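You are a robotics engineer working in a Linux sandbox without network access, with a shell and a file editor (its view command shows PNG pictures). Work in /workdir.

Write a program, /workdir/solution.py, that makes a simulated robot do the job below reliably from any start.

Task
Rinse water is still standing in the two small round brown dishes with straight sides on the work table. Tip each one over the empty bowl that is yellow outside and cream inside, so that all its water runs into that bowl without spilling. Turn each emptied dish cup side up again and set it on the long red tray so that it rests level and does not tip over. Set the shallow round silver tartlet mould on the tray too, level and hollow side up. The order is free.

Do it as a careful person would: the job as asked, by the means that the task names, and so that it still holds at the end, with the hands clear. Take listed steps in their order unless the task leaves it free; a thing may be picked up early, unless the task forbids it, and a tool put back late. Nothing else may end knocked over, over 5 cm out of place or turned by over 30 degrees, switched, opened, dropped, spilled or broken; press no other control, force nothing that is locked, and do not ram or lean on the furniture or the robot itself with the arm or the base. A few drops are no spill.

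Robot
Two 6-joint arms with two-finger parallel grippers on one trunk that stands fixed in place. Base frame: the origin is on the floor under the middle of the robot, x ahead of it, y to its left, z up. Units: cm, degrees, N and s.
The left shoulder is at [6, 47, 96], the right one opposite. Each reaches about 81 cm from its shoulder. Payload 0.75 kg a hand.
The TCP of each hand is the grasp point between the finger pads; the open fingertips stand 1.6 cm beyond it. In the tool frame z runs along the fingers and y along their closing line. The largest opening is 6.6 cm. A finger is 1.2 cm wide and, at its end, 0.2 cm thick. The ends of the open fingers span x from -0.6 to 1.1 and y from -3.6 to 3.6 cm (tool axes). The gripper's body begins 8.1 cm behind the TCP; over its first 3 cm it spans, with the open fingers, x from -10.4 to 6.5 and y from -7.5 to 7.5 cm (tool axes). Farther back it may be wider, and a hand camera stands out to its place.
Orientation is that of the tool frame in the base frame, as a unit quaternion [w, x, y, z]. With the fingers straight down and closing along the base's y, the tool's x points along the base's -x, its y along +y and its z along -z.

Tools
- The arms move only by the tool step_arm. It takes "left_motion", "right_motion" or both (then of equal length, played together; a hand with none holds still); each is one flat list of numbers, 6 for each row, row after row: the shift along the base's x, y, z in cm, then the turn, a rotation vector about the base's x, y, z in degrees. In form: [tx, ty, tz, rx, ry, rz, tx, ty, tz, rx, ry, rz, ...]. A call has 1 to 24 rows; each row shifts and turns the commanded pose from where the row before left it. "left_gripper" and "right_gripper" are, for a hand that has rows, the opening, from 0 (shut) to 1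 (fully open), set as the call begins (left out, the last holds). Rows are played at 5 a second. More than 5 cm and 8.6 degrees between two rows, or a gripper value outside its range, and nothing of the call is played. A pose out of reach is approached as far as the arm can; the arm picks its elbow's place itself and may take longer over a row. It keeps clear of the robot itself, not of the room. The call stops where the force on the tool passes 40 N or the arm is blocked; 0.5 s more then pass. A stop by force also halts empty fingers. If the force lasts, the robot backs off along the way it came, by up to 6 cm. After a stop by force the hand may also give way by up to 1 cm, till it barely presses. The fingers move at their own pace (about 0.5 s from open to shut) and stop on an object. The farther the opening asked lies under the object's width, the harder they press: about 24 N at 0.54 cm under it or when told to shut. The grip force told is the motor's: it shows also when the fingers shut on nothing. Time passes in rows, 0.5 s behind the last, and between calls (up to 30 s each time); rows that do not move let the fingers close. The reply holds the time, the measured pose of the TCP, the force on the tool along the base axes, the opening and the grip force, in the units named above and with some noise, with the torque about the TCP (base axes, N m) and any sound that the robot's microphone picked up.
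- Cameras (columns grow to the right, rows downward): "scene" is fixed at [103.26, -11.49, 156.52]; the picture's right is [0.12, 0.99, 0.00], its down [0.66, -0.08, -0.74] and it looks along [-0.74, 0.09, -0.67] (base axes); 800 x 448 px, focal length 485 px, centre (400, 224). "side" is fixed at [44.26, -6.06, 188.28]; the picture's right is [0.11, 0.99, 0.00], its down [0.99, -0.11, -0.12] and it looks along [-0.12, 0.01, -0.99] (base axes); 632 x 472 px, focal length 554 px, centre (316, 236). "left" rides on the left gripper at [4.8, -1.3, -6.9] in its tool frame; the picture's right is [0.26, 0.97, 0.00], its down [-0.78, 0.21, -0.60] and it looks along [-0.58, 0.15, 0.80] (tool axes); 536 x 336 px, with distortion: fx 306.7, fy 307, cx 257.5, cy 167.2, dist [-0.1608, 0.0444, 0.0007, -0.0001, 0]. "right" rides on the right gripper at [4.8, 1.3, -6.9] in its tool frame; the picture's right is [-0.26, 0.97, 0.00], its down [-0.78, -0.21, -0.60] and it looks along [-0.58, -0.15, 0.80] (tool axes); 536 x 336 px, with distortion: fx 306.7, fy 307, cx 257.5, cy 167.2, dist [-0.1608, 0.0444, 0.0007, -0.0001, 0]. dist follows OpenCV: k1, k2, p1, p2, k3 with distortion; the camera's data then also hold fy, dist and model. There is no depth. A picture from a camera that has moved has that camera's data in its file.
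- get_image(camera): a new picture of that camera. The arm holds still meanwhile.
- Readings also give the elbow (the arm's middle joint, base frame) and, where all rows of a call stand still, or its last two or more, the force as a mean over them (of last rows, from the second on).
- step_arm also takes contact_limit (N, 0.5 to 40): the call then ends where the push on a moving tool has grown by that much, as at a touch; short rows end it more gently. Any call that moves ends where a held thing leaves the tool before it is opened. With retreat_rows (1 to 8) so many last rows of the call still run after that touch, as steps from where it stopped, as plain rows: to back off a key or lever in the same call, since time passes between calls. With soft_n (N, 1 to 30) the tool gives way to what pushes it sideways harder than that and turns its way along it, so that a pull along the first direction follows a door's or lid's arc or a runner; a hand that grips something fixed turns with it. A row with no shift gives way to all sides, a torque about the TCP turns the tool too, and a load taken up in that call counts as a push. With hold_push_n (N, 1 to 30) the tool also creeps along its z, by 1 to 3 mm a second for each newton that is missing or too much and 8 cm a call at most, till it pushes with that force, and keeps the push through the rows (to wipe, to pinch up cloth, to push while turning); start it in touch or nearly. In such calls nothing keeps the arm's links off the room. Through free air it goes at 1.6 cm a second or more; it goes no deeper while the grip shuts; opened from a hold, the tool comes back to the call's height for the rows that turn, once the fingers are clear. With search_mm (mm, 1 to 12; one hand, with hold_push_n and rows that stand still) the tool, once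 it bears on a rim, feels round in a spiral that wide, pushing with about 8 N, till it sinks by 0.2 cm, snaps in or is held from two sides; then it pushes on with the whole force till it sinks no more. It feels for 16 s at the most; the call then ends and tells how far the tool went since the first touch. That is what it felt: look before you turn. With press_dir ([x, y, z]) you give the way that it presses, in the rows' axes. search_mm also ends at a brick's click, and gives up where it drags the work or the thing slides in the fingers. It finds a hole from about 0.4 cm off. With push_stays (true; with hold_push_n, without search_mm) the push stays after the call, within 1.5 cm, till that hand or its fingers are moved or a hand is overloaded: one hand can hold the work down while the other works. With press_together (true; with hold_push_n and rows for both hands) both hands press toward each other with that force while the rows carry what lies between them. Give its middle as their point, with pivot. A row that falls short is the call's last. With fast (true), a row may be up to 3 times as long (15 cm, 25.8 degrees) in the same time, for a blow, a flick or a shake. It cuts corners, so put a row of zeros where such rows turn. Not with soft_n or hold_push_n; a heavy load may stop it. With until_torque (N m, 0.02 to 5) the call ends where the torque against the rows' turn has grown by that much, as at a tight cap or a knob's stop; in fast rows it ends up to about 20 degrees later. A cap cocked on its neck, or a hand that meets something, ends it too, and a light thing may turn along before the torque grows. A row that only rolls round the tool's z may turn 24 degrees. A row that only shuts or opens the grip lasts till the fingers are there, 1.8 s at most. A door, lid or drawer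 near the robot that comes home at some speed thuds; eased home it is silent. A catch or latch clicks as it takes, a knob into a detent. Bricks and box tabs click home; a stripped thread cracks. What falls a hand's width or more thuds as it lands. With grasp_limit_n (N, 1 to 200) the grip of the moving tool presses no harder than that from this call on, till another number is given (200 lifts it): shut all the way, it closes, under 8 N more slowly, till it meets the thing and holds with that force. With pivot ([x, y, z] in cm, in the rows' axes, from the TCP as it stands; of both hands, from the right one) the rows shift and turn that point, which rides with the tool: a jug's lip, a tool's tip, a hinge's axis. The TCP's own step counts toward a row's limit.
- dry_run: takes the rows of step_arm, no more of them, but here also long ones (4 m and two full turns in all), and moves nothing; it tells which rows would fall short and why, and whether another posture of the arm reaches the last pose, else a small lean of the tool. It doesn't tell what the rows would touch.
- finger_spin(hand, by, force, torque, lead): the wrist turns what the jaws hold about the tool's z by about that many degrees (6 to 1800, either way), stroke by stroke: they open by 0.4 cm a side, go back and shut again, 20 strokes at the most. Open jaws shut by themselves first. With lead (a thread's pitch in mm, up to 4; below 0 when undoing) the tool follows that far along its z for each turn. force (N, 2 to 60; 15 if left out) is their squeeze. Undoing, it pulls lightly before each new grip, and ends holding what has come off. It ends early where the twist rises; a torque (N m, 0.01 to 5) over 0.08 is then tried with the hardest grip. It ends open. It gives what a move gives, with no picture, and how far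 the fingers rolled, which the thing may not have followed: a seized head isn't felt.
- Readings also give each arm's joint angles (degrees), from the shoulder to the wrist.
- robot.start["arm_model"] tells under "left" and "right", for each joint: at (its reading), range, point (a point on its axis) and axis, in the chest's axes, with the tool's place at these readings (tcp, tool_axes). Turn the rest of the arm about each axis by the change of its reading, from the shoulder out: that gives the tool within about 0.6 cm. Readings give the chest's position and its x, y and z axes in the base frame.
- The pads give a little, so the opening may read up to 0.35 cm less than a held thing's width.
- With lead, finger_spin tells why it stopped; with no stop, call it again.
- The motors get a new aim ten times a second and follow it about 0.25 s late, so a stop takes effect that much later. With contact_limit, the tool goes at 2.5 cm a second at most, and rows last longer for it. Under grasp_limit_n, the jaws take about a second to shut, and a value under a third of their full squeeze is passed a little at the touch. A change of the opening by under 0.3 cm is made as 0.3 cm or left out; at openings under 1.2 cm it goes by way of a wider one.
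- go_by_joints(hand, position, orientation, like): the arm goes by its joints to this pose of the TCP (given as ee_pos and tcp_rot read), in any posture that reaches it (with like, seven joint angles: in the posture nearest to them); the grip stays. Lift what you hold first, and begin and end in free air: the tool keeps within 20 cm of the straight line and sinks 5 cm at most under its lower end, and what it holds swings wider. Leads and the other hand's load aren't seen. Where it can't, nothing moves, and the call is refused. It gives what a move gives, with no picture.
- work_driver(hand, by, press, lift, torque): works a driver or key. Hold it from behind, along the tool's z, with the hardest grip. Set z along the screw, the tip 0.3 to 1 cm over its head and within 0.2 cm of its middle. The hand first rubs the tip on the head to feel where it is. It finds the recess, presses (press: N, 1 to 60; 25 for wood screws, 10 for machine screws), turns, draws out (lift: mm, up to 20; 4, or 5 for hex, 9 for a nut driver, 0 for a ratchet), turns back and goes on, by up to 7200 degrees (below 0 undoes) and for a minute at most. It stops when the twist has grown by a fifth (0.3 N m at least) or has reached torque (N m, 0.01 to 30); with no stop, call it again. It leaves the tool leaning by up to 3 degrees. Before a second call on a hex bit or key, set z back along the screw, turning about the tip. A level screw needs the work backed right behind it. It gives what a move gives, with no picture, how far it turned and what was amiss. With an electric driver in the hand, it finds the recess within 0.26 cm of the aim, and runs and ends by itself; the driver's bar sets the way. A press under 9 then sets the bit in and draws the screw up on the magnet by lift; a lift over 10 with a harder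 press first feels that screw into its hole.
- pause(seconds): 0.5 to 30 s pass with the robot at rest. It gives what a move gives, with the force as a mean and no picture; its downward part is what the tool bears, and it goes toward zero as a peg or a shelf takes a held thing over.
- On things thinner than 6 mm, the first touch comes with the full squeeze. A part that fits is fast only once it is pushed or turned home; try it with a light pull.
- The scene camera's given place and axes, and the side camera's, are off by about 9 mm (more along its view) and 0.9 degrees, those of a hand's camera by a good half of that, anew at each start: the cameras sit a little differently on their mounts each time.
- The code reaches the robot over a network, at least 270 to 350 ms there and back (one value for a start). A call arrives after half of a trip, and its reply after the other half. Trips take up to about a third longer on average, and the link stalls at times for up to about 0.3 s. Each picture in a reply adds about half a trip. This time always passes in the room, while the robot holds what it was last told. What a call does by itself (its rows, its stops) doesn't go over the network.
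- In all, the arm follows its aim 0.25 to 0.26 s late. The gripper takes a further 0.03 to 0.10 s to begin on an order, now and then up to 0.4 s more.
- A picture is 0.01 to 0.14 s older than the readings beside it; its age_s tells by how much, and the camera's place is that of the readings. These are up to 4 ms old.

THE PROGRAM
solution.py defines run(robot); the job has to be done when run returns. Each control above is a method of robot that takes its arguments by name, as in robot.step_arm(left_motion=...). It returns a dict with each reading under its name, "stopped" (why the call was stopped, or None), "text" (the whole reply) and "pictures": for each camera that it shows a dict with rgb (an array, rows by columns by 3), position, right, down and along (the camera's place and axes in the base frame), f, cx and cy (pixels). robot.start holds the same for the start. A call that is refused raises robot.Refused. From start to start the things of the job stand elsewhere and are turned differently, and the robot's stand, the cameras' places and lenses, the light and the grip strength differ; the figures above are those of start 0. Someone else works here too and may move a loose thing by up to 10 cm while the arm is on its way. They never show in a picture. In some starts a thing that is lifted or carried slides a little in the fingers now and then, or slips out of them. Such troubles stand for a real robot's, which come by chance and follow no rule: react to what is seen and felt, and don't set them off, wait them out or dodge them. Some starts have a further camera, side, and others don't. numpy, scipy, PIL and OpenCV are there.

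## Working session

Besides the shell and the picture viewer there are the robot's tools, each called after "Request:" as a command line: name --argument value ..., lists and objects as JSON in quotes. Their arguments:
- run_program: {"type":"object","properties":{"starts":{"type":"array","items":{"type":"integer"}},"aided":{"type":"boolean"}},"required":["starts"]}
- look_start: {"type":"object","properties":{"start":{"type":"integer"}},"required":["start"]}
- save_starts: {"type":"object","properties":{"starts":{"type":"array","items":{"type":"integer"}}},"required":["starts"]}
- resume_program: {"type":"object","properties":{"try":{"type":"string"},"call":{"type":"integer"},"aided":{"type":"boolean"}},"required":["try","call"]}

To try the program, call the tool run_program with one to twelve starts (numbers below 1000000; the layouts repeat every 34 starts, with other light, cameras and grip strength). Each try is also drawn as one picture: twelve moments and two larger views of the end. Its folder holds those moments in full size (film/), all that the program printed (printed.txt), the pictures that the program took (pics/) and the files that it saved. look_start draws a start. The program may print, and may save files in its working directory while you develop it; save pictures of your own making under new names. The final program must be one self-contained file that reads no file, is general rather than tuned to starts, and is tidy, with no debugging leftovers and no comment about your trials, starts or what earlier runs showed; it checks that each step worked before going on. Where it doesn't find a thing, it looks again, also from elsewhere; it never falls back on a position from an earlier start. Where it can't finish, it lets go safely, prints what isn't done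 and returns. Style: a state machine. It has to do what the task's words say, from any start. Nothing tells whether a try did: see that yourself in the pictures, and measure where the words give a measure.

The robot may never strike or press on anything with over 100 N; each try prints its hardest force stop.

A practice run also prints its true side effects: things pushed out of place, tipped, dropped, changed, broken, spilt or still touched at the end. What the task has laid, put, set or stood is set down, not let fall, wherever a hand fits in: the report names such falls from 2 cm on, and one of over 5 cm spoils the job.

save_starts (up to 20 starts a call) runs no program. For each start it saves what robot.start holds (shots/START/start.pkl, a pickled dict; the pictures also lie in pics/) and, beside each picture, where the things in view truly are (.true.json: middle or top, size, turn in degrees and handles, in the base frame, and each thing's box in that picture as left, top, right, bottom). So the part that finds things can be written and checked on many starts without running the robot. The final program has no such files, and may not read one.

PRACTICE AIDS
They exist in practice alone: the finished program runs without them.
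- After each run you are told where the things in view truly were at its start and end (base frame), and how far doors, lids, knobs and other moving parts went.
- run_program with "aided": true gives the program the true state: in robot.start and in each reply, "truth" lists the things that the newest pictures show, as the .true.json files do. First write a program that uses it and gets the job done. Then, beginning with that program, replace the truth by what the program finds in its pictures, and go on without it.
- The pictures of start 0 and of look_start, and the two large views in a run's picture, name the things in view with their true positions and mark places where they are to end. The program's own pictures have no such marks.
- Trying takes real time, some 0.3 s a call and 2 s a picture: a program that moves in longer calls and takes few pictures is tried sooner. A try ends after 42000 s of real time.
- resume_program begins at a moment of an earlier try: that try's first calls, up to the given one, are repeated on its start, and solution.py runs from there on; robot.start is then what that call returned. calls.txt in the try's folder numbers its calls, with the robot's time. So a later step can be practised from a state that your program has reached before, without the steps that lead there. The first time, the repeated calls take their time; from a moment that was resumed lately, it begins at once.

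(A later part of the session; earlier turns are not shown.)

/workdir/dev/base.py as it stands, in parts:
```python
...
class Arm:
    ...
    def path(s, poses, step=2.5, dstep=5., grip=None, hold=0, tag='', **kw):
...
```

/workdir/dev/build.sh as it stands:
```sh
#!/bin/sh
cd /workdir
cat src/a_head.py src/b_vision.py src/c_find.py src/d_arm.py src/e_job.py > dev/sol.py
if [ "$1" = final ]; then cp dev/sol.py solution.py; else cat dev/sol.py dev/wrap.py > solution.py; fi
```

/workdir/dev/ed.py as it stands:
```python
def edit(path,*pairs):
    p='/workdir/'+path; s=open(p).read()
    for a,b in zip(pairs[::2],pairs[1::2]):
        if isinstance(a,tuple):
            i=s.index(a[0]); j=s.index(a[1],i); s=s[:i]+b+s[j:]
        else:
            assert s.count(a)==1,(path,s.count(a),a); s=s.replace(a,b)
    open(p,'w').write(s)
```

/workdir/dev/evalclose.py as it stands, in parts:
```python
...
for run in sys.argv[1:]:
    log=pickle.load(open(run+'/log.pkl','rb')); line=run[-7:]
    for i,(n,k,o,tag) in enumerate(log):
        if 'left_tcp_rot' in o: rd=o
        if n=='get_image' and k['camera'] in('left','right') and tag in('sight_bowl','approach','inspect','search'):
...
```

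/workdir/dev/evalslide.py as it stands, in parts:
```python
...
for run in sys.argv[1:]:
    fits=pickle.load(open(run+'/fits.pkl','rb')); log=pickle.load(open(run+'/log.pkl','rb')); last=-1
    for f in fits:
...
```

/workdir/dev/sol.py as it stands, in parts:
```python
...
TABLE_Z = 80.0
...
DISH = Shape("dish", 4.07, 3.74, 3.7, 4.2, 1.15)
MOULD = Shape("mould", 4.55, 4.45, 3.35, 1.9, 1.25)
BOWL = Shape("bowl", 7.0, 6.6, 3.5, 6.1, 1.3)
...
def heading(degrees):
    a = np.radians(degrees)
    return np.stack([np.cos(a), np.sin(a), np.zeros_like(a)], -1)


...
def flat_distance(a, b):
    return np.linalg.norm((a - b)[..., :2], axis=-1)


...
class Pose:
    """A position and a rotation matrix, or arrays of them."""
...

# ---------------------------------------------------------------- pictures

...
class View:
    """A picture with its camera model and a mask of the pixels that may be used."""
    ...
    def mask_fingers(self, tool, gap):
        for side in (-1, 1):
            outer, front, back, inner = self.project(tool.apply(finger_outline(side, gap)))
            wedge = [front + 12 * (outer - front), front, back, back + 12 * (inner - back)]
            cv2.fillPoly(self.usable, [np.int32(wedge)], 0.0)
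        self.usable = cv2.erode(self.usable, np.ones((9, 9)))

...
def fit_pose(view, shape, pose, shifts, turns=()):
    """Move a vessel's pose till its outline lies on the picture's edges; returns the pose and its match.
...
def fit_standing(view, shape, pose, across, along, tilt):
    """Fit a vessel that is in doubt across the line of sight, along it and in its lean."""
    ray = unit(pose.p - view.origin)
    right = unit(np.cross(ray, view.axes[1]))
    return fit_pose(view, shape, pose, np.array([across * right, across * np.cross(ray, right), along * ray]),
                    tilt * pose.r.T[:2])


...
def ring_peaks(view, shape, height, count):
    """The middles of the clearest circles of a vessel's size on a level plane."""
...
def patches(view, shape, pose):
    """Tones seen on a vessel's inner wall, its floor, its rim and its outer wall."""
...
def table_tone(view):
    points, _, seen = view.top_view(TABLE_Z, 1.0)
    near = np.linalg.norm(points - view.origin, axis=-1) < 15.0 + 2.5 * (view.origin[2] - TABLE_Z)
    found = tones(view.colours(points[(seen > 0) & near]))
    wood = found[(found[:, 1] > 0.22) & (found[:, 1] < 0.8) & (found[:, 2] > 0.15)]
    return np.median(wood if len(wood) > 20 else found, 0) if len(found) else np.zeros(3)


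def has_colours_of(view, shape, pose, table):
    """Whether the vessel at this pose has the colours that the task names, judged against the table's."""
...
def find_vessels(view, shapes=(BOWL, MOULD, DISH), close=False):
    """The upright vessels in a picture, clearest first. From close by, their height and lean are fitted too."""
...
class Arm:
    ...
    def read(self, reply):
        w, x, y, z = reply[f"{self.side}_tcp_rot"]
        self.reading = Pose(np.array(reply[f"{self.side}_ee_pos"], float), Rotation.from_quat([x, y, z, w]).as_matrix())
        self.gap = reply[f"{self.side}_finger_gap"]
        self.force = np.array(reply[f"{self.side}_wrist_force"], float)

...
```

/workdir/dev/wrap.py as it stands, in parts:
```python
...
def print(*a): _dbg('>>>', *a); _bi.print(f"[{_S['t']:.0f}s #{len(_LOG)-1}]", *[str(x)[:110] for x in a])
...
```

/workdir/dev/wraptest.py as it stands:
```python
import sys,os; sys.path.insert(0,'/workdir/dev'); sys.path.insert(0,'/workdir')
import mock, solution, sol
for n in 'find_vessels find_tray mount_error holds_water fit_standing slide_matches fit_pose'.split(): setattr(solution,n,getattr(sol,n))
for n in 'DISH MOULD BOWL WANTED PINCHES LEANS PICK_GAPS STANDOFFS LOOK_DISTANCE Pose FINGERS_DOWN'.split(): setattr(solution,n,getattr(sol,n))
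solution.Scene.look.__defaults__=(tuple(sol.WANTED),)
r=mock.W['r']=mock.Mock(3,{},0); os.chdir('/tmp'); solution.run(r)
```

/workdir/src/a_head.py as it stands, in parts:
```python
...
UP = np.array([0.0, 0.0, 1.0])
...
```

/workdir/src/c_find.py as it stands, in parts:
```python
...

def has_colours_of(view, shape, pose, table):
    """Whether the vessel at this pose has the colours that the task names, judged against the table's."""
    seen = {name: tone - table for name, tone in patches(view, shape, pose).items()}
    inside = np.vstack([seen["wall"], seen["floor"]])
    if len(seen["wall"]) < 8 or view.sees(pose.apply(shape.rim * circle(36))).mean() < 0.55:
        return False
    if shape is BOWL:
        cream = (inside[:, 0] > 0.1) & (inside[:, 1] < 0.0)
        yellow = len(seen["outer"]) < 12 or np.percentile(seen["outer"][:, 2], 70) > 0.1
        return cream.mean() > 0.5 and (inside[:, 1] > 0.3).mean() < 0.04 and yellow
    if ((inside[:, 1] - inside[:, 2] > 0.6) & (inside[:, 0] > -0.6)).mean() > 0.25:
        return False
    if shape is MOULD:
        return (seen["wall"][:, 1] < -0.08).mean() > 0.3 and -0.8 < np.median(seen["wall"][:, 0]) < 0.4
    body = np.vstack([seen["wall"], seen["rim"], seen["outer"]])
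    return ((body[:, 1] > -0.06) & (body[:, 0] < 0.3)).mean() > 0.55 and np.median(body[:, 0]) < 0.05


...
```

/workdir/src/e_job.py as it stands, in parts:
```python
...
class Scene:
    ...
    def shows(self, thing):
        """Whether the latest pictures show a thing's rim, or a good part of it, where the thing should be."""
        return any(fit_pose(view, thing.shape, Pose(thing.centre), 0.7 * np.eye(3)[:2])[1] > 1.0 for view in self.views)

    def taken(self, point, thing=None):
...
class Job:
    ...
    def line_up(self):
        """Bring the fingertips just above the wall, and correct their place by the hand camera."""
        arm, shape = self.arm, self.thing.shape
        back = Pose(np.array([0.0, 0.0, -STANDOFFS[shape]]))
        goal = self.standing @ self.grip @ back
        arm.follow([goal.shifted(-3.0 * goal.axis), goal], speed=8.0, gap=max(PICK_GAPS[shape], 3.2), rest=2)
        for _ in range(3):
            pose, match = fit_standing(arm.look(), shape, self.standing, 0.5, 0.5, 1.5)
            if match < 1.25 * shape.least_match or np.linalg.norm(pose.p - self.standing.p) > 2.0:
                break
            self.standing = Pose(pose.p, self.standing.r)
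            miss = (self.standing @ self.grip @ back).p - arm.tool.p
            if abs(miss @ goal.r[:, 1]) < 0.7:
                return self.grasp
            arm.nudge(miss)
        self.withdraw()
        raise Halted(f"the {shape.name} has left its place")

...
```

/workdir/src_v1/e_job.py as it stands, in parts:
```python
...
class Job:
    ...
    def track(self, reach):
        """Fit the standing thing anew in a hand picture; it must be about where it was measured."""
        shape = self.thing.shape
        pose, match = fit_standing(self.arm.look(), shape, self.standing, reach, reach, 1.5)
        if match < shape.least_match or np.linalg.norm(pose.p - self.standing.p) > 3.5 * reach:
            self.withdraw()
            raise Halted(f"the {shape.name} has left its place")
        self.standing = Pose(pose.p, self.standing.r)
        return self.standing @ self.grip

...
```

View /workdir/view/a.jpg

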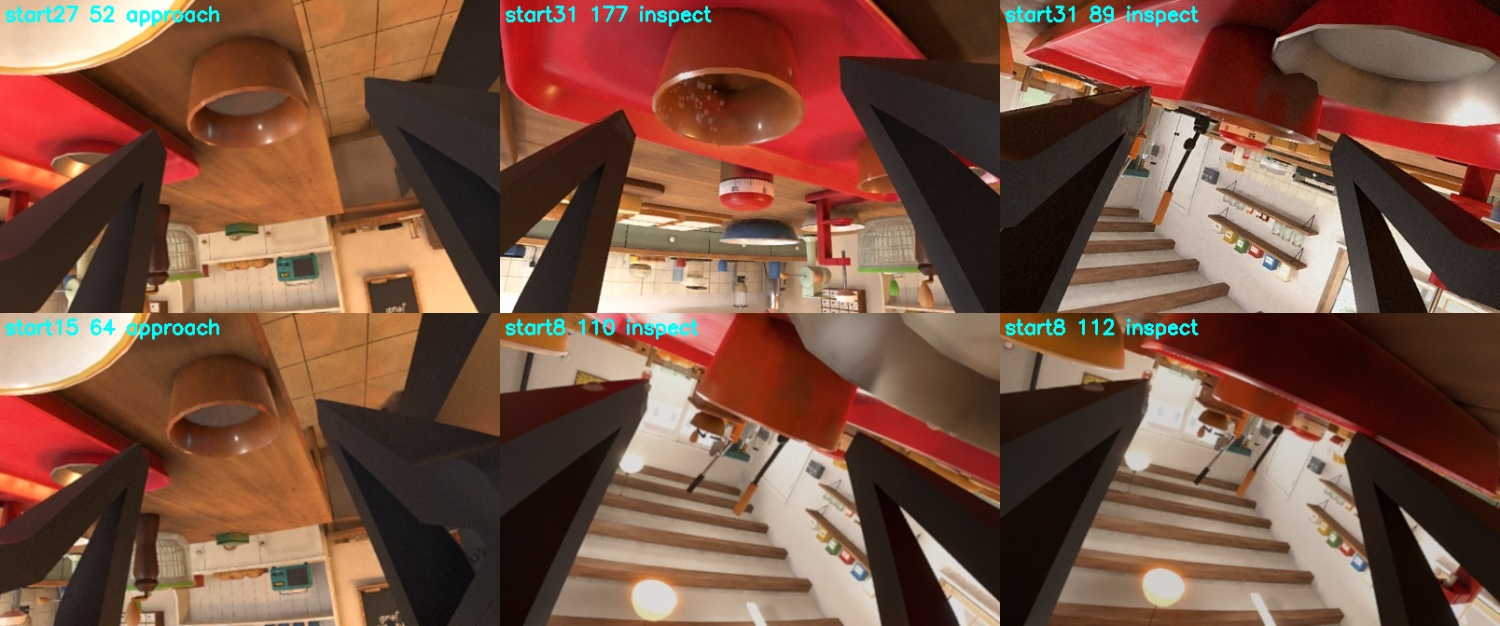

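```bash
cd /workdir && cat > /tmp/d.py <<'EOF'
import sys, pickle, numpy as np
sys.path.insert(0,'dev')
from sol import *
def getview(run,i):
    log=pickle.load(open('runs/'+run+'/log.pkl','rb'))
    rd=[o for n,k,o,t in log[:i] if 'left_tcp_rot' in o][-1]; n,k,o,tag=log[i]; c=k['camera']; v=View(o['pictures'][c])
    w,x,y,z=rd[c+'_tcp_rot']; tool=Pose(np.array(rd[c+'_ee_pos'],float),Rotation.from_quat([x,y,z,w]).as_matrix())
    v.mask_fingers(tool,rd[c+'_finger_gap']); return v
for run,i in (('010_start31',177),('010_start31',134),('010_start27',52),('010_start15',64)):
    view=getview(run,i); table=table_tone(view); print(run,i,'table',table.round(2))
    shape=DISH
    for middle in ring_peaks(view, shape, TABLE_Z + shape.height, 10):
        pose, match = fit_standing(view, shape, Pose(middle), 0.6, 1.3, 3.5)
        if match>1.1:
            seen = {name: tone - table for name, tone in patches(view, shape, pose).items()}
            inside = np.vstack([seen["wall"], seen["floor"]]); body = np.vstack([seen["wall"], seen["rim"], seen["outer"]])
            print('  ',middle.round(1),pose.p.round(1),round(pose.tilt,1),round(match,2),has_colours_of(view,shape,pose,table),((inside[:, 1] - inside[:, 2] > 0.6) & (inside[:, 0] > -0.6)).mean().round(2),((body[:, 1] > -0.06) & (body[:, 0] < 0.3)).mean().round(2),np.median(body,0).round(2))
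EOF
python /tmp/d.py
```

```text
010_start31 177 table [4.29 0.6  0.44]
   [57.8 -8.5 84.2] [56.8 -9.9 85.3] 4.6 2.52 False 0.0 0.71 [0.07 0.13 0.09]
   [ 64.5 -17.2  84.2] [ 65.8 -17.   83.9] 2.3 1.12 False 0.82 0.86 [-0.03  0.78 -0.35]
   [60.  -8.5 84.2] [56.8 -9.9 85.3] 4.6 2.52 False 0.0 0.71 [0.07 0.13 0.09]
   [76.8  9.  84.2] [76.6  8.4 84.7] 10.3 2.08 False 0.89 0.34 [ 0.4   0.25 -0.24]
   [66.2 14.8 84.2] [66.7 15.2 84. ] 2.9 1.19 False 0.95 0.84 [ 0.05  0.58 -0.21]
010_start31 134 table [4.65 0.41 0.44]
   [58.8 12.5 84.2] [58.9 12.3 84.2] 5.1 2.49 True 0.0 0.97 [-0.49  0.36  0.1 ]
   [71.5  3.2 84.2] [76.6  2.2 82.1] 3.2 1.92 False 0.85 0.84 [ 0.05  0.38 -0.22]
   [56.  23.2 84.2] [56.3 23.2 84. ] 6.0 2.12 True 0.0 0.56 [-0.    0.   -0.34]
   [55.8 12.  84.2] [58.9 12.3 84.2] 5.0 2.49 True 0.0 0.97 [-0.49  0.35  0.1 ]
   [78.8  1.5 84.2] [78.6  1.8 85.3] 4.9 1.55 True 0.0 0.73 [ 0.03 -0.   -0.06]
   [69.5 23.8 84.2] [70.8 24.1 83.5] 6.3 1.47 False 0.42 1.0 [-0.22  0.6  -0.2 ]
010_start27 52 table [4.56 0.52 0.58]
   [32.8  9.2 84.2] [33.1 11.1 83. ] 2.4 1.22 True 0.0 0.76 [-0.23 -0.03 -0.06]
   [35.  13.5 84.2] [34.5 13.5 84.2] 4.4 1.4 True 0.0 0.94 [-0.32  0.11 -0.01]
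   [38.5  0.2 84.2] [37.4  0.4 84.6] 10.0 1.92 False 0.0 0.0 [ 0.94 -0.47 -0.48]
   [51.  14.5 84.2] [52.3 15.7 83.5] 4.7 1.72 False 0.0 0.77 [-0.17  0.77 -0.58]
   [33.   6.8 84.2] [33.1  7.5 84.6] 9.5 1.15 True 0.0 0.74 [-0.18 -0.01 -0.04]
   [46.2 20.  84.2] [47.5 22.1 83.6] 4.0 1.48 False 0.82 0.85 [-0.07  0.63 -0.34]
   [58.8 70.  84.2] [58.1 70.6 83.6] 6.1 1.79 False nan 0.57 [ 0.   -0.01 -0.01]
   [49.  12.2 84.2] [49.4 12.2 84.3] 5.0 1.21 False 0.58 0.96 [-0.1   0.87 -0.6 ]
010_start15 64 table [4.54 0.51 0.56]
   [34.8 13.  84.2] [35.1 12.9 84.2] 1.0 1.73 True 0.0 0.87 [-0.23  0.07 -0.08]
   [33.5  8.5 84.2] [34.2 11.4 82. ] 3.8 1.2 True 0.0 0.63 [-0.27 -0.05 -0.09]
   [49.  13.8 84.2] [51.3 15.4 83.1] 1.4 1.93 False 0.0 0.74 [-0.18  0.72 -0.56]
   [47.5 11.5 84.2] [48.3 12.  83.9] 4.6 1.18 False 0.47 0.87 [-0.14  0.86 -0.61]
   [38.8 -0.2 84.2] [38.4  0.1 84.1] 9.7 1.71 False 0.0 0.0 [ 0.9  -0.45 -0.5 ]
   [62.8 58.2 84.2] [64.  59.8 84.7] 7.2 1.62 False nan 0.46 [ 0.14 -0.17 -0.19]/tmp/d.py:17: RuntimeWarning: Mean of empty slice.
  print('  ',middle.round(1),pose.p.round(1),round(pose.tilt,1),round(match,2),has_colours_of(view,shape,pose,table),((inside[:, 1] - inside[:, 2] > 0.6) & (inside[:, 0] > -0.6)).mean().round(2),((body[:, 1] > -0.06) & (body[:, 0] < 0.3)).mean().round(2),np.median(body,0).round(2))
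numpy/_core/_methods.py:144: RuntimeWarning: invalid value encountered in scalar divide
  ret = ret.dtype.type(ret / rcount)
```

```bash
cd /workdir && cat > dev/margins.py <<'EOF'
# colour margins of the true things in logged close-ups
import sys, pickle, numpy as np, warnings
warnings.simplefilter('ignore')
sys.path.insert(0,'dev')
from sol import *
SH={'dish':DISH,'mould':MOULD,'bowl':BOWL}; R={k:[] for k in SH}
for run in sys.argv[1:]:
    log=pickle.load(open(run+'/log.pkl','rb'))
    for f in pickle.load(open(run+'/fits.pkl','rb')):
        if f['kind']!='measure': continue
        n,k,o,tag=log[f['call']]; v=View(o['pictures'][k['camera']]); v.origin,v.axes=f['origin'],f['axes']; v.mask_fingers(Pose(*f['tool']),f['gap'])
        sh=SH[f['shape']]; pose=Pose(*f['pose']); table=table_tone(v)
        seen={name: tone - table for name, tone in patches(v, sh, pose).items()}
        inside=np.vstack([seen['wall'],seen['floor']]); body=np.vstack([seen['wall'],seen['rim'],seen['outer']])
        red=((inside[:, 1] - inside[:, 2] > 0.6) & (inside[:, 0] > -0.6)).mean()
        if sh is BOWL: r=[np.median(inside[:,0]),np.median(inside[:,1]),((inside[:, 0] > 0.1) & (inside[:, 1] < 0.0)).mean(),(inside[:, 1] > 0.3).mean(),np.percentile(seen["outer"][:, 2], 70) if len(seen['outer'])>=12 else 9]
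        elif sh is MOULD: r=[red,(seen["wall"][:, 1] < -0.08).mean(),np.median(seen["wall"][:, 0])]
        else: r=[red,((body[:, 1] > -0.06) & (body[:, 0] < 0.3)).mean(),np.median(body[:, 0]),np.median(body[:,1])]
        R[f['shape']].append([f['match']]+r)
np.set_printoptions(linewidth=200,suppress=True,precision=2)
for k,x in R.items():
    x=np.array(x); print(k,len(x)); print(np.percentile(x,[0,3,10,50,90,97,100],axis=0))
EOF
python dev/margins.py runs/010_*
```

```text
dish 55
[[ 0.43  0.    0.83 -0.8   0.07]
 [ 0.86  0.    0.88 -0.72  0.09]
 [ 1.22  0.    0.92 -0.65  0.14]
 [ 1.98  0.    0.96 -0.38  0.24]
 [ 2.4   0.    0.99 -0.23  0.34]
 [ 2.48  0.    1.   -0.13  0.41]
 [ 2.53  0.06  1.   -0.03  0.48]]
mould 29
[[ 0.96  0.    0.71 -0.17]
 [ 1.11  0.    0.71 -0.15]
 [ 1.16  0.    0.81 -0.13]
 [ 1.72  0.    0.96 -0.05]
 [ 2.52  0.    1.    0.03]
 [ 2.63  0.    1.    0.1 ]
 [ 2.92  0.01  1.    0.11]]
bowl 19
[[ 0.46 -0.07 -0.36  0.26  0.    0.06]
 [ 0.86  0.09 -0.34  0.51  0.    0.24]
 [ 1.28  0.26 -0.33  0.76  0.    0.42]
 [ 2.09  0.62 -0.26  1.    0.    0.8 ]
 [ 2.46  0.71 -0.14  1.    0.    9.  ]
 [ 2.78  0.74 -0.13  1.    0.07  9.  ]
 [ 2.88  0.76 -0.12  1.    0.13  9.  ]]
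```

```bash
cd /workdir && python - <<'EOF'
import sys; sys.path.insert(0,'dev')
from ed import edit
edit('dev/margins.py',"pose=Pose(*f['pose']); table=table_tone(v)","pose,f['match']=max((fit_standing(v,sh,Pose(f['pose'][0]+d),0.6,1.3,3.5) for d in (0*UP,np.array([1.,0,0]),np.array([-1.,0,0]),np.array([0,1.,0]),np.array([0,-1.,0]))),key=lambda x:x[1]); table=table_tone(v)")
EOF
python dev/margins.py runs/010_*
```

```text
dish 55
[[ 1.68  0.    0.86 -0.79  0.07]
 [ 1.78  0.    0.88 -0.71  0.09]
 [ 1.87  0.    0.91 -0.6   0.13]
 [ 2.34  0.    0.96 -0.38  0.26]
 [ 2.55  0.    0.98 -0.21  0.35]
 [ 2.57  0.    1.   -0.05  0.37]
 [ 2.57  0.01  1.    0.01  0.4 ]]
mould 29
[[ 2.08  0.    0.69 -0.17]
 [ 2.09  0.    0.74 -0.14]
 [ 2.16  0.    0.83 -0.13]
 [ 2.47  0.    0.99 -0.07]
 [ 2.84  0.    1.    0.04]
 [ 2.96  0.    1.    0.08]
 [ 3.09  0.    1.    0.11]]
bowl 19
[[ 2.54  0.2  -0.36  0.74  0.    0.4 ]
 [ 2.55  0.24 -0.35  0.76  0.    0.43]
 [ 2.62  0.28 -0.33  0.84  0.    0.46]
 [ 2.94  0.62 -0.27  1.    0.    0.93]
 [ 3.05  0.71 -0.16  1.    0.    9.  ]
 [ 3.09  0.75 -0.14  1.    0.    9.  ]
 [ 3.09  0.77 -0.12  1.    0.    9.  ]]
```

```bash
cd /workdir && grep -h "fit_standing" runs/010_*/debug.txt | awk '{print $4}' | sort -n | head -20 | tr '\n' ' '; echo; grep -h "fit_standing" runs/010_*/debug.txt | wc -l;  grep "fit_standing" runs/010_*/debug.txt | sort -k5 -n | head -8; python - <<'EOF'
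import sys; sys.path.insert(0,'dev')
from ed import edit
edit('src/c_find.py',
'''def has_colours_of(view, shape, pose, table):
    """Whether the vessel at this pose has the colours that the task names, judged against the table's."""''',
'''def has_colours_of(view, shape, pose, table, slack):
    """Whether the vessel at this pose has the colours that the task names, judged against the table's.

    slack allows for shadows: the vessel may be that much brighter or darker.
    """''',
"cream = (inside[:, 0] > 0.1) &","cream = (inside[:, 0] > 0.1 - slack) &",
'and -0.8 < np.median(seen["wall"][:, 0]) < 0.4','and abs(np.median(seen["wall"][:, 0]) + 0.2) < 0.6 + slack',
"(body[:, 0] < 0.3)).mean() > 0.55 and np.median(body[:, 0]) < 0.05","(body[:, 0] < 0.3 + slack)).mean() > 0.55 and np.median(body[:, 0]) < 0.05 + slack",
"has_colours_of(view, shape, pose, table):\n                found","has_colours_of(view, shape, pose, table, 0.3 * close):\n                found")
EOF
sh dev/build.sh
```

```text
0.30 0.53 0.56 0.61 1.46 1.79 1.80 1.82 1.84 1.87 1.87 1.93 1.94 1.95 1.96 1.97 1.98 1.98 2.00 2.01 
56
runs/010_start8/debug.txt:    fit_standing #9 m 0.30 d(tool) [-0.69 -0.75 -0.5 ] dtilt 0.3 tilt 0 gap 3.2 err [5.6 1.5 0.2] true [41.0, 31.0, 81.0] 0
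runs/010_start15/debug.txt:    fit_standing #9 m 0.53 d(tool) [-0.06 -0.64  0.02] dtilt 0.4 tilt 0 gap 3.2 err [-8.   0.9 -0.4] true [57.0, 31.5, 81.0] 0
runs/010_start27/debug.txt:    fit_standing #7 m 0.56 d(tool) [ 0.52 -0.33  0.07] dtilt 1.3 tilt 1 gap 3.21 err [-9.  -3.6 -0.5] true [53.3, 35.5, 81.0] 0
runs/010_start12/debug.txt:    fit_standing #9 m 0.61 d(tool) [0.69 0.04 0.84] dtilt 0.3 tilt 0 gap 3.18 err [-7.7  1.2 -1. ] true [55.4, 29.5, 81.0] 0
runs/010_start7/debug.txt:    fit_standing #101 m 1.46 d(tool) [-0.18 -0.13  0.28] dtilt 0.5 tilt 1 gap 4.2 err [-0.2  0.6 -0.7] true [41.7, -37.5, 82.1] 0
runs/010_start5/debug.txt:    fit_standing #155 m 1.79 d(tool) [-0.43  0.59 -0.05] dtilt 0.8 tilt 1 gap 4.21 err [ 0.1  0.1 -0.1] true [35.3, -25.4, 82.1] 0
runs/010_start19/debug.txt:    fit_standing #50 m 1.80 d(tool) [-0.03 -0.16  0.03] dtilt 0.9 tilt 1 gap 4.2 err [0.1 0.2 0.2] true [35.7, 15.3, 82.1] 0
runs/010_start19/debug.txt:    fit_standing #48 m 1.82 d(tool) [-0.33 -0.58  0.11] dtilt 0.8 tilt 1 gap 4.2 err [-0.1  0.1  0.2] true [35.7, 15.3, 82.1] 0
```

```bash
cd /workdir && python - <<'EOF'
import sys; sys.path.insert(0,'dev')
from ed import edit
edit('src/e_job.py',"if match < 1.25 * shape.least_match or","if match < shape.least_match or")
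EOF
cat > dev/evalshows.py <<'EOF'
import sys, pickle, numpy as np
sys.path.insert(0,'dev')
from sol import *
for run in sys.argv[1:]:
    log=pickle.load(open(run+'/log.pkl','rb')); last={}; t0={}
    for i,(n,k,o,tag) in enumerate(log):
        for t in o.get('truth') or []:
            if t['name'].startswith('yellow'): tb=np.array(t['centre'])
        if n=='get_image' and k['camera'] in('scene','side'):
            c=k['camera']; v=View(o['pictures'][c])
            if c not in last:
                F=find_vessels(v,(BOWL,))
                if F: last[c]=F[0].pose.p-tb
            if tag=='over_bowl' and c in last:
                p=last[c]+tb; F=find_vessels(v,(BOWL,))
                row=[[fit_pose(v,BOWL,Pose(p+d*heading(np.array(a,float))),0.7*np.eye(3)[:2])[1] for a in (0,90,180,270)] for d in (0,1,2,3,5,9)]
                print(run[-7:],i,c[:2],'found',[(round(f.match,1),round(flat_distance(f.pose.p,p),1)) for f in F],' | '.join(f'{min(r):.1f}-{max(r):.1f}' for r in row),flush=True)
EOF
sh dev/build.sh; export OMP_NUM_THREADS=1 OPENBLAS_NUM_THREADS=1; (python dev/evalshows.py runs/010_start{4,5,6,7,8,12} > /tmp/t1.txt & python dev/evalshows.py runs/010_start{15,19,24,27,31,33} > /tmp/t2.txt; wait; cat /tmp/t1.txt /tmp/t2.txt | sed 's/np.float64//g')
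```

```text
_start4 51 sc found [(2.0, (0.0))] 2.0-2.0 | 2.0-2.0 | 2.0-2.0 | 2.0-2.0 | 0.3-1.0 | -0.1-0.3
_start4 95 sc found [(2.0, (0.2))] 2.0-2.0 | 2.0-2.0 | 2.0-2.0 | 0.5-2.0 | 0.3-1.1 | -0.2-0.4
_start5 71 sc found [(1.7, (0.2))] 1.7-1.7 | 1.7-1.7 | 1.7-1.7 | 0.8-1.7 | 0.4-0.8 | -0.2-0.6
_start5 113 sc found [(1.8, (0.1))] 1.8-1.8 | 1.8-1.8 | 1.8-1.8 | 0.9-1.8 | 0.3-0.9 | -0.1-0.7
_start6 59 si found [(1.9, (0.0))] 1.9-1.9 | 1.9-1.9 | 1.9-1.9 | 0.7-1.9 | 0.1-0.7 | -0.1-0.7
_start6 60 sc found [(1.7, (0.2))] 1.7-1.7 | 1.7-1.7 | 1.7-1.7 | 1.7-1.7 | -0.0-0.6 | 0.3-0.4
_start6 99 si found [(1.9, (0.1))] 1.9-1.9 | 1.9-1.9 | 1.9-1.9 | 0.7-1.9 | 0.2-0.8 | -0.2-0.5
_start6 100 sc found [(1.8, (0.2))] 1.8-1.8 | 1.8-1.8 | 1.8-1.8 | 1.8-1.8 | 0.1-1.1 | -0.0-0.2
_start7 61 si found [(2.0, (0.2))] 2.0-2.0 | 2.0-2.0 | 2.0-2.0 | 1.8-2.0 | 0.6-1.5 | -0.3-0.8
_start7 62 sc found [(1.8, (0.1))] 1.8-1.8 | 1.8-1.8 | 1.8-1.8 | 0.8-1.8 | 0.2-0.8 | -0.2-0.7
_start7 109 si found [] 1.8-1.8 | 1.8-1.8 | 1.8-1.8 | 1.8-1.8 | 0.0-1.7 | 0.1-0.6
_start7 110 sc found [] 1.9-1.9 | 1.9-1.9 | 1.9-1.9 | 1.9-1.9 | 0.1-0.6 | -0.1-0.6
_start8 83 si found [(1.9, (0.0))] 1.9-1.9 | 1.9-1.9 | 1.9-1.9 | 0.7-1.9 | 0.1-0.8 | -0.1-1.1
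_start8 84 sc found [] 1.2-1.2 | 1.2-1.2 | 1.2-1.2 | 0.4-1.2 | 0.1-0.8 | -0.2-0.5
_start8 167 si found [(1.9, (0.0))] 1.9-1.9 | 1.9-1.9 | 1.9-1.9 | 1.9-1.9 | 0.4-0.6 | 0.1-0.6
_start8 168 sc found [(1.8, (0.3))] 1.8-1.8 | 1.8-1.8 | 1.8-1.8 | 1.8-1.8 | 0.0-0.6 | -0.0-0.5
start12 71 si found [(1.9, (0.1))] 1.9-1.9 | 1.9-1.9 | 1.9-1.9 | 0.9-1.9 | 0.3-0.9 | -0.2-0.7
start12 72 sc found [(1.7, (0.0))] 1.7-1.7 | 1.7-1.7 | 1.7-1.7 | 0.9-1.7 | 0.3-0.9 | -0.0-0.4
start12 117 si found [(1.9, (0.0))] 1.9-1.9 | 1.9-1.9 | 1.9-1.9 | 0.7-1.9 | 0.2-0.7 | -0.1-0.6
start12 118 sc found [(1.7, (0.1))] 1.7-1.7 | 1.7-1.7 | 1.7-1.7 | 1.6-1.7 | 0.3-0.6 | 0.2-0.4
start15 76 si found [(1.7, (0.2))] 1.7-1.7 | 1.7-1.7 | 1.7-1.7 | 1.7-1.7 | 0.3-0.8 | -0.3-0.8
start15 77 sc found [(1.8, (0.3))] 1.8-1.8 | 1.8-1.8 | 1.7-1.8 | 0.5-1.8 | -0.0-0.8 | -0.0-0.5
start15 120 si found [(1.7, (0.1))] 1.7-1.7 | 1.7-1.7 | 1.7-1.7 | 1.7-1.7 | 0.3-0.7 | 0.2-0.5
start15 121 sc found [(1.7, (0.2))] 1.7-1.7 | 1.7-1.7 | 1.7-1.7 | 1.6-1.7 | 0.2-0.8 | -0.2-0.4
start19 58 sc found [(1.6, (0.3))] 1.6-1.6 | 1.6-1.6 | 1.6-1.6 | 0.9-1.6 | -0.1-0.7 | 0.2-0.4
start19 98 sc found [(1.6, (0.4))] 1.6-1.6 | 1.6-1.6 | 1.6-1.6 | 1.0-1.6 | 0.2-0.7 | 0.1-0.5
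start24 61 si found [(1.6, (0.1))] 1.6-1.6 | 1.6-1.6 | 1.6-1.6 | 0.8-1.6 | 0.4-0.8 | -0.3-0.8
start24 62 sc found [] 1.2-1.2 | 1.2-1.2 | 1.2-1.2 | 0.8-1.2 | 0.2-0.8 | 0.1-0.7
start24 114 si found [(1.7, (0.2))] 1.7-1.7 | 1.7-1.7 | 1.7-1.7 | 1.7-1.7 | 0.4-1.0 | -0.0-0.5
start24 115 sc found [(1.7, (0.1))] 1.7-1.7 | 1.7-1.7 | 1.7-1.7 | 1.0-1.7 | 0.1-1.1 | -0.1-0.6
start27 63 sc found [(1.7, (0.3))] 1.7-1.7 | 1.7-1.7 | 1.7-1.7 | 1.7-1.7 | 0.1-1.1 | -0.2-0.5
start27 103 sc found [(1.9, (0.4))] 1.9-1.9 | 1.9-1.9 | 1.8-1.9 | 1.8-1.9 | -0.1-1.0 | -0.1-0.6
start31 67 sc found [(1.3, (0.4))] 1.3-1.3 | 1.3-1.3 | 1.3-1.3 | 0.6-1.3 | 0.2-1.0 | 0.2-1.0
start31 152 sc found [(2.2, (0.4))] 2.2-2.2 | 2.2-2.2 | 2.2-2.2 | 2.2-2.2 | 0.1-0.8 | 0.2-0.6
start33 55 sc found [(1.8, (0.1))] 1.8-1.8 | 1.8-1.8 | 1.7-1.8 | 1.7-1.8 | 0.1-0.6 | 0.1-0.8
start33 100 sc found [(1.9, (0.0))] 1.9-1.9 | 1.9-1.9 | 1.9-1.9 | 1.8-1.9 | 0.3-0.6 | 0.0-0.7
```

```bash
cd /workdir && python - <<'EOF'
import sys; sys.path.insert(0,'dev')
from ed import edit
edit('src/e_job.py',"""        return any(fit_pose(view, thing.shape, Pose(thing.centre), 0.7 * np.eye(3)[:2])[1] > 1.0 for view in self.views)
""","""        fits = (fit_pose(view, thing.shape, Pose(thing.centre), 0.7 * np.eye(3)[:2]) for view in self.views)
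        return any(match > 1.0 and flat_distance(pose.p, thing.centre) < 3.0 for pose, match in fits)
""")
EOF
sh dev/build.sh; export OMP_NUM_THREADS=1 OPENBLAS_NUM_THREADS=1; python dev/wraptest.py | tail -3; python dev/mock.py "{'slip':1,'stop':1,'move':1,'slide':1}" 'range(0,4)' | tail -12
```

```text
[0s #-1] (side camera hidden)
[194s #115] Done: both dishes are emptied and on the tray with the mould.
0 OK t 242 calls 157 pics 67 least 1.1 cpu 2 ['MOVE bowl', 'STOPh', 'SLIDE'] over_bowl: force
1 FAIL t 345 calls 226 pics 112 least 0.9 cpu 3 ['MOVE bowl', 'SLIDE', 'SLIP', 'let dish fall 10.2'] over_tray: the held thing left the tool | approach: the dish is not where it was seen | Not done: the dish was not found; a dish is not on the tray
2 FAIL t 243 calls 167 pics 85 least 1.1 cpu 2 ['SLIDE', 'SLIP', 'let dish fall 9.0', 'STOP'] pour: the held thing left the tool | sight_bowl: the bowl is not where it was seen | search: force | Not done: the bowl was not found; a dish is not emptied; a dish is not emptied
3 FAIL t 287 calls 200 pics 98 least 1.1 cpu 2 ['STOP', 'MOVE bowl', 'SLIDE', 'SLIP', 'let dish fall 10.2'] pour: the held thing left the tool | sight_bowl: the bowl is not where it was seen | Not done: the bowl was not found; a dish is not emptied; a dish is not emptied
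```

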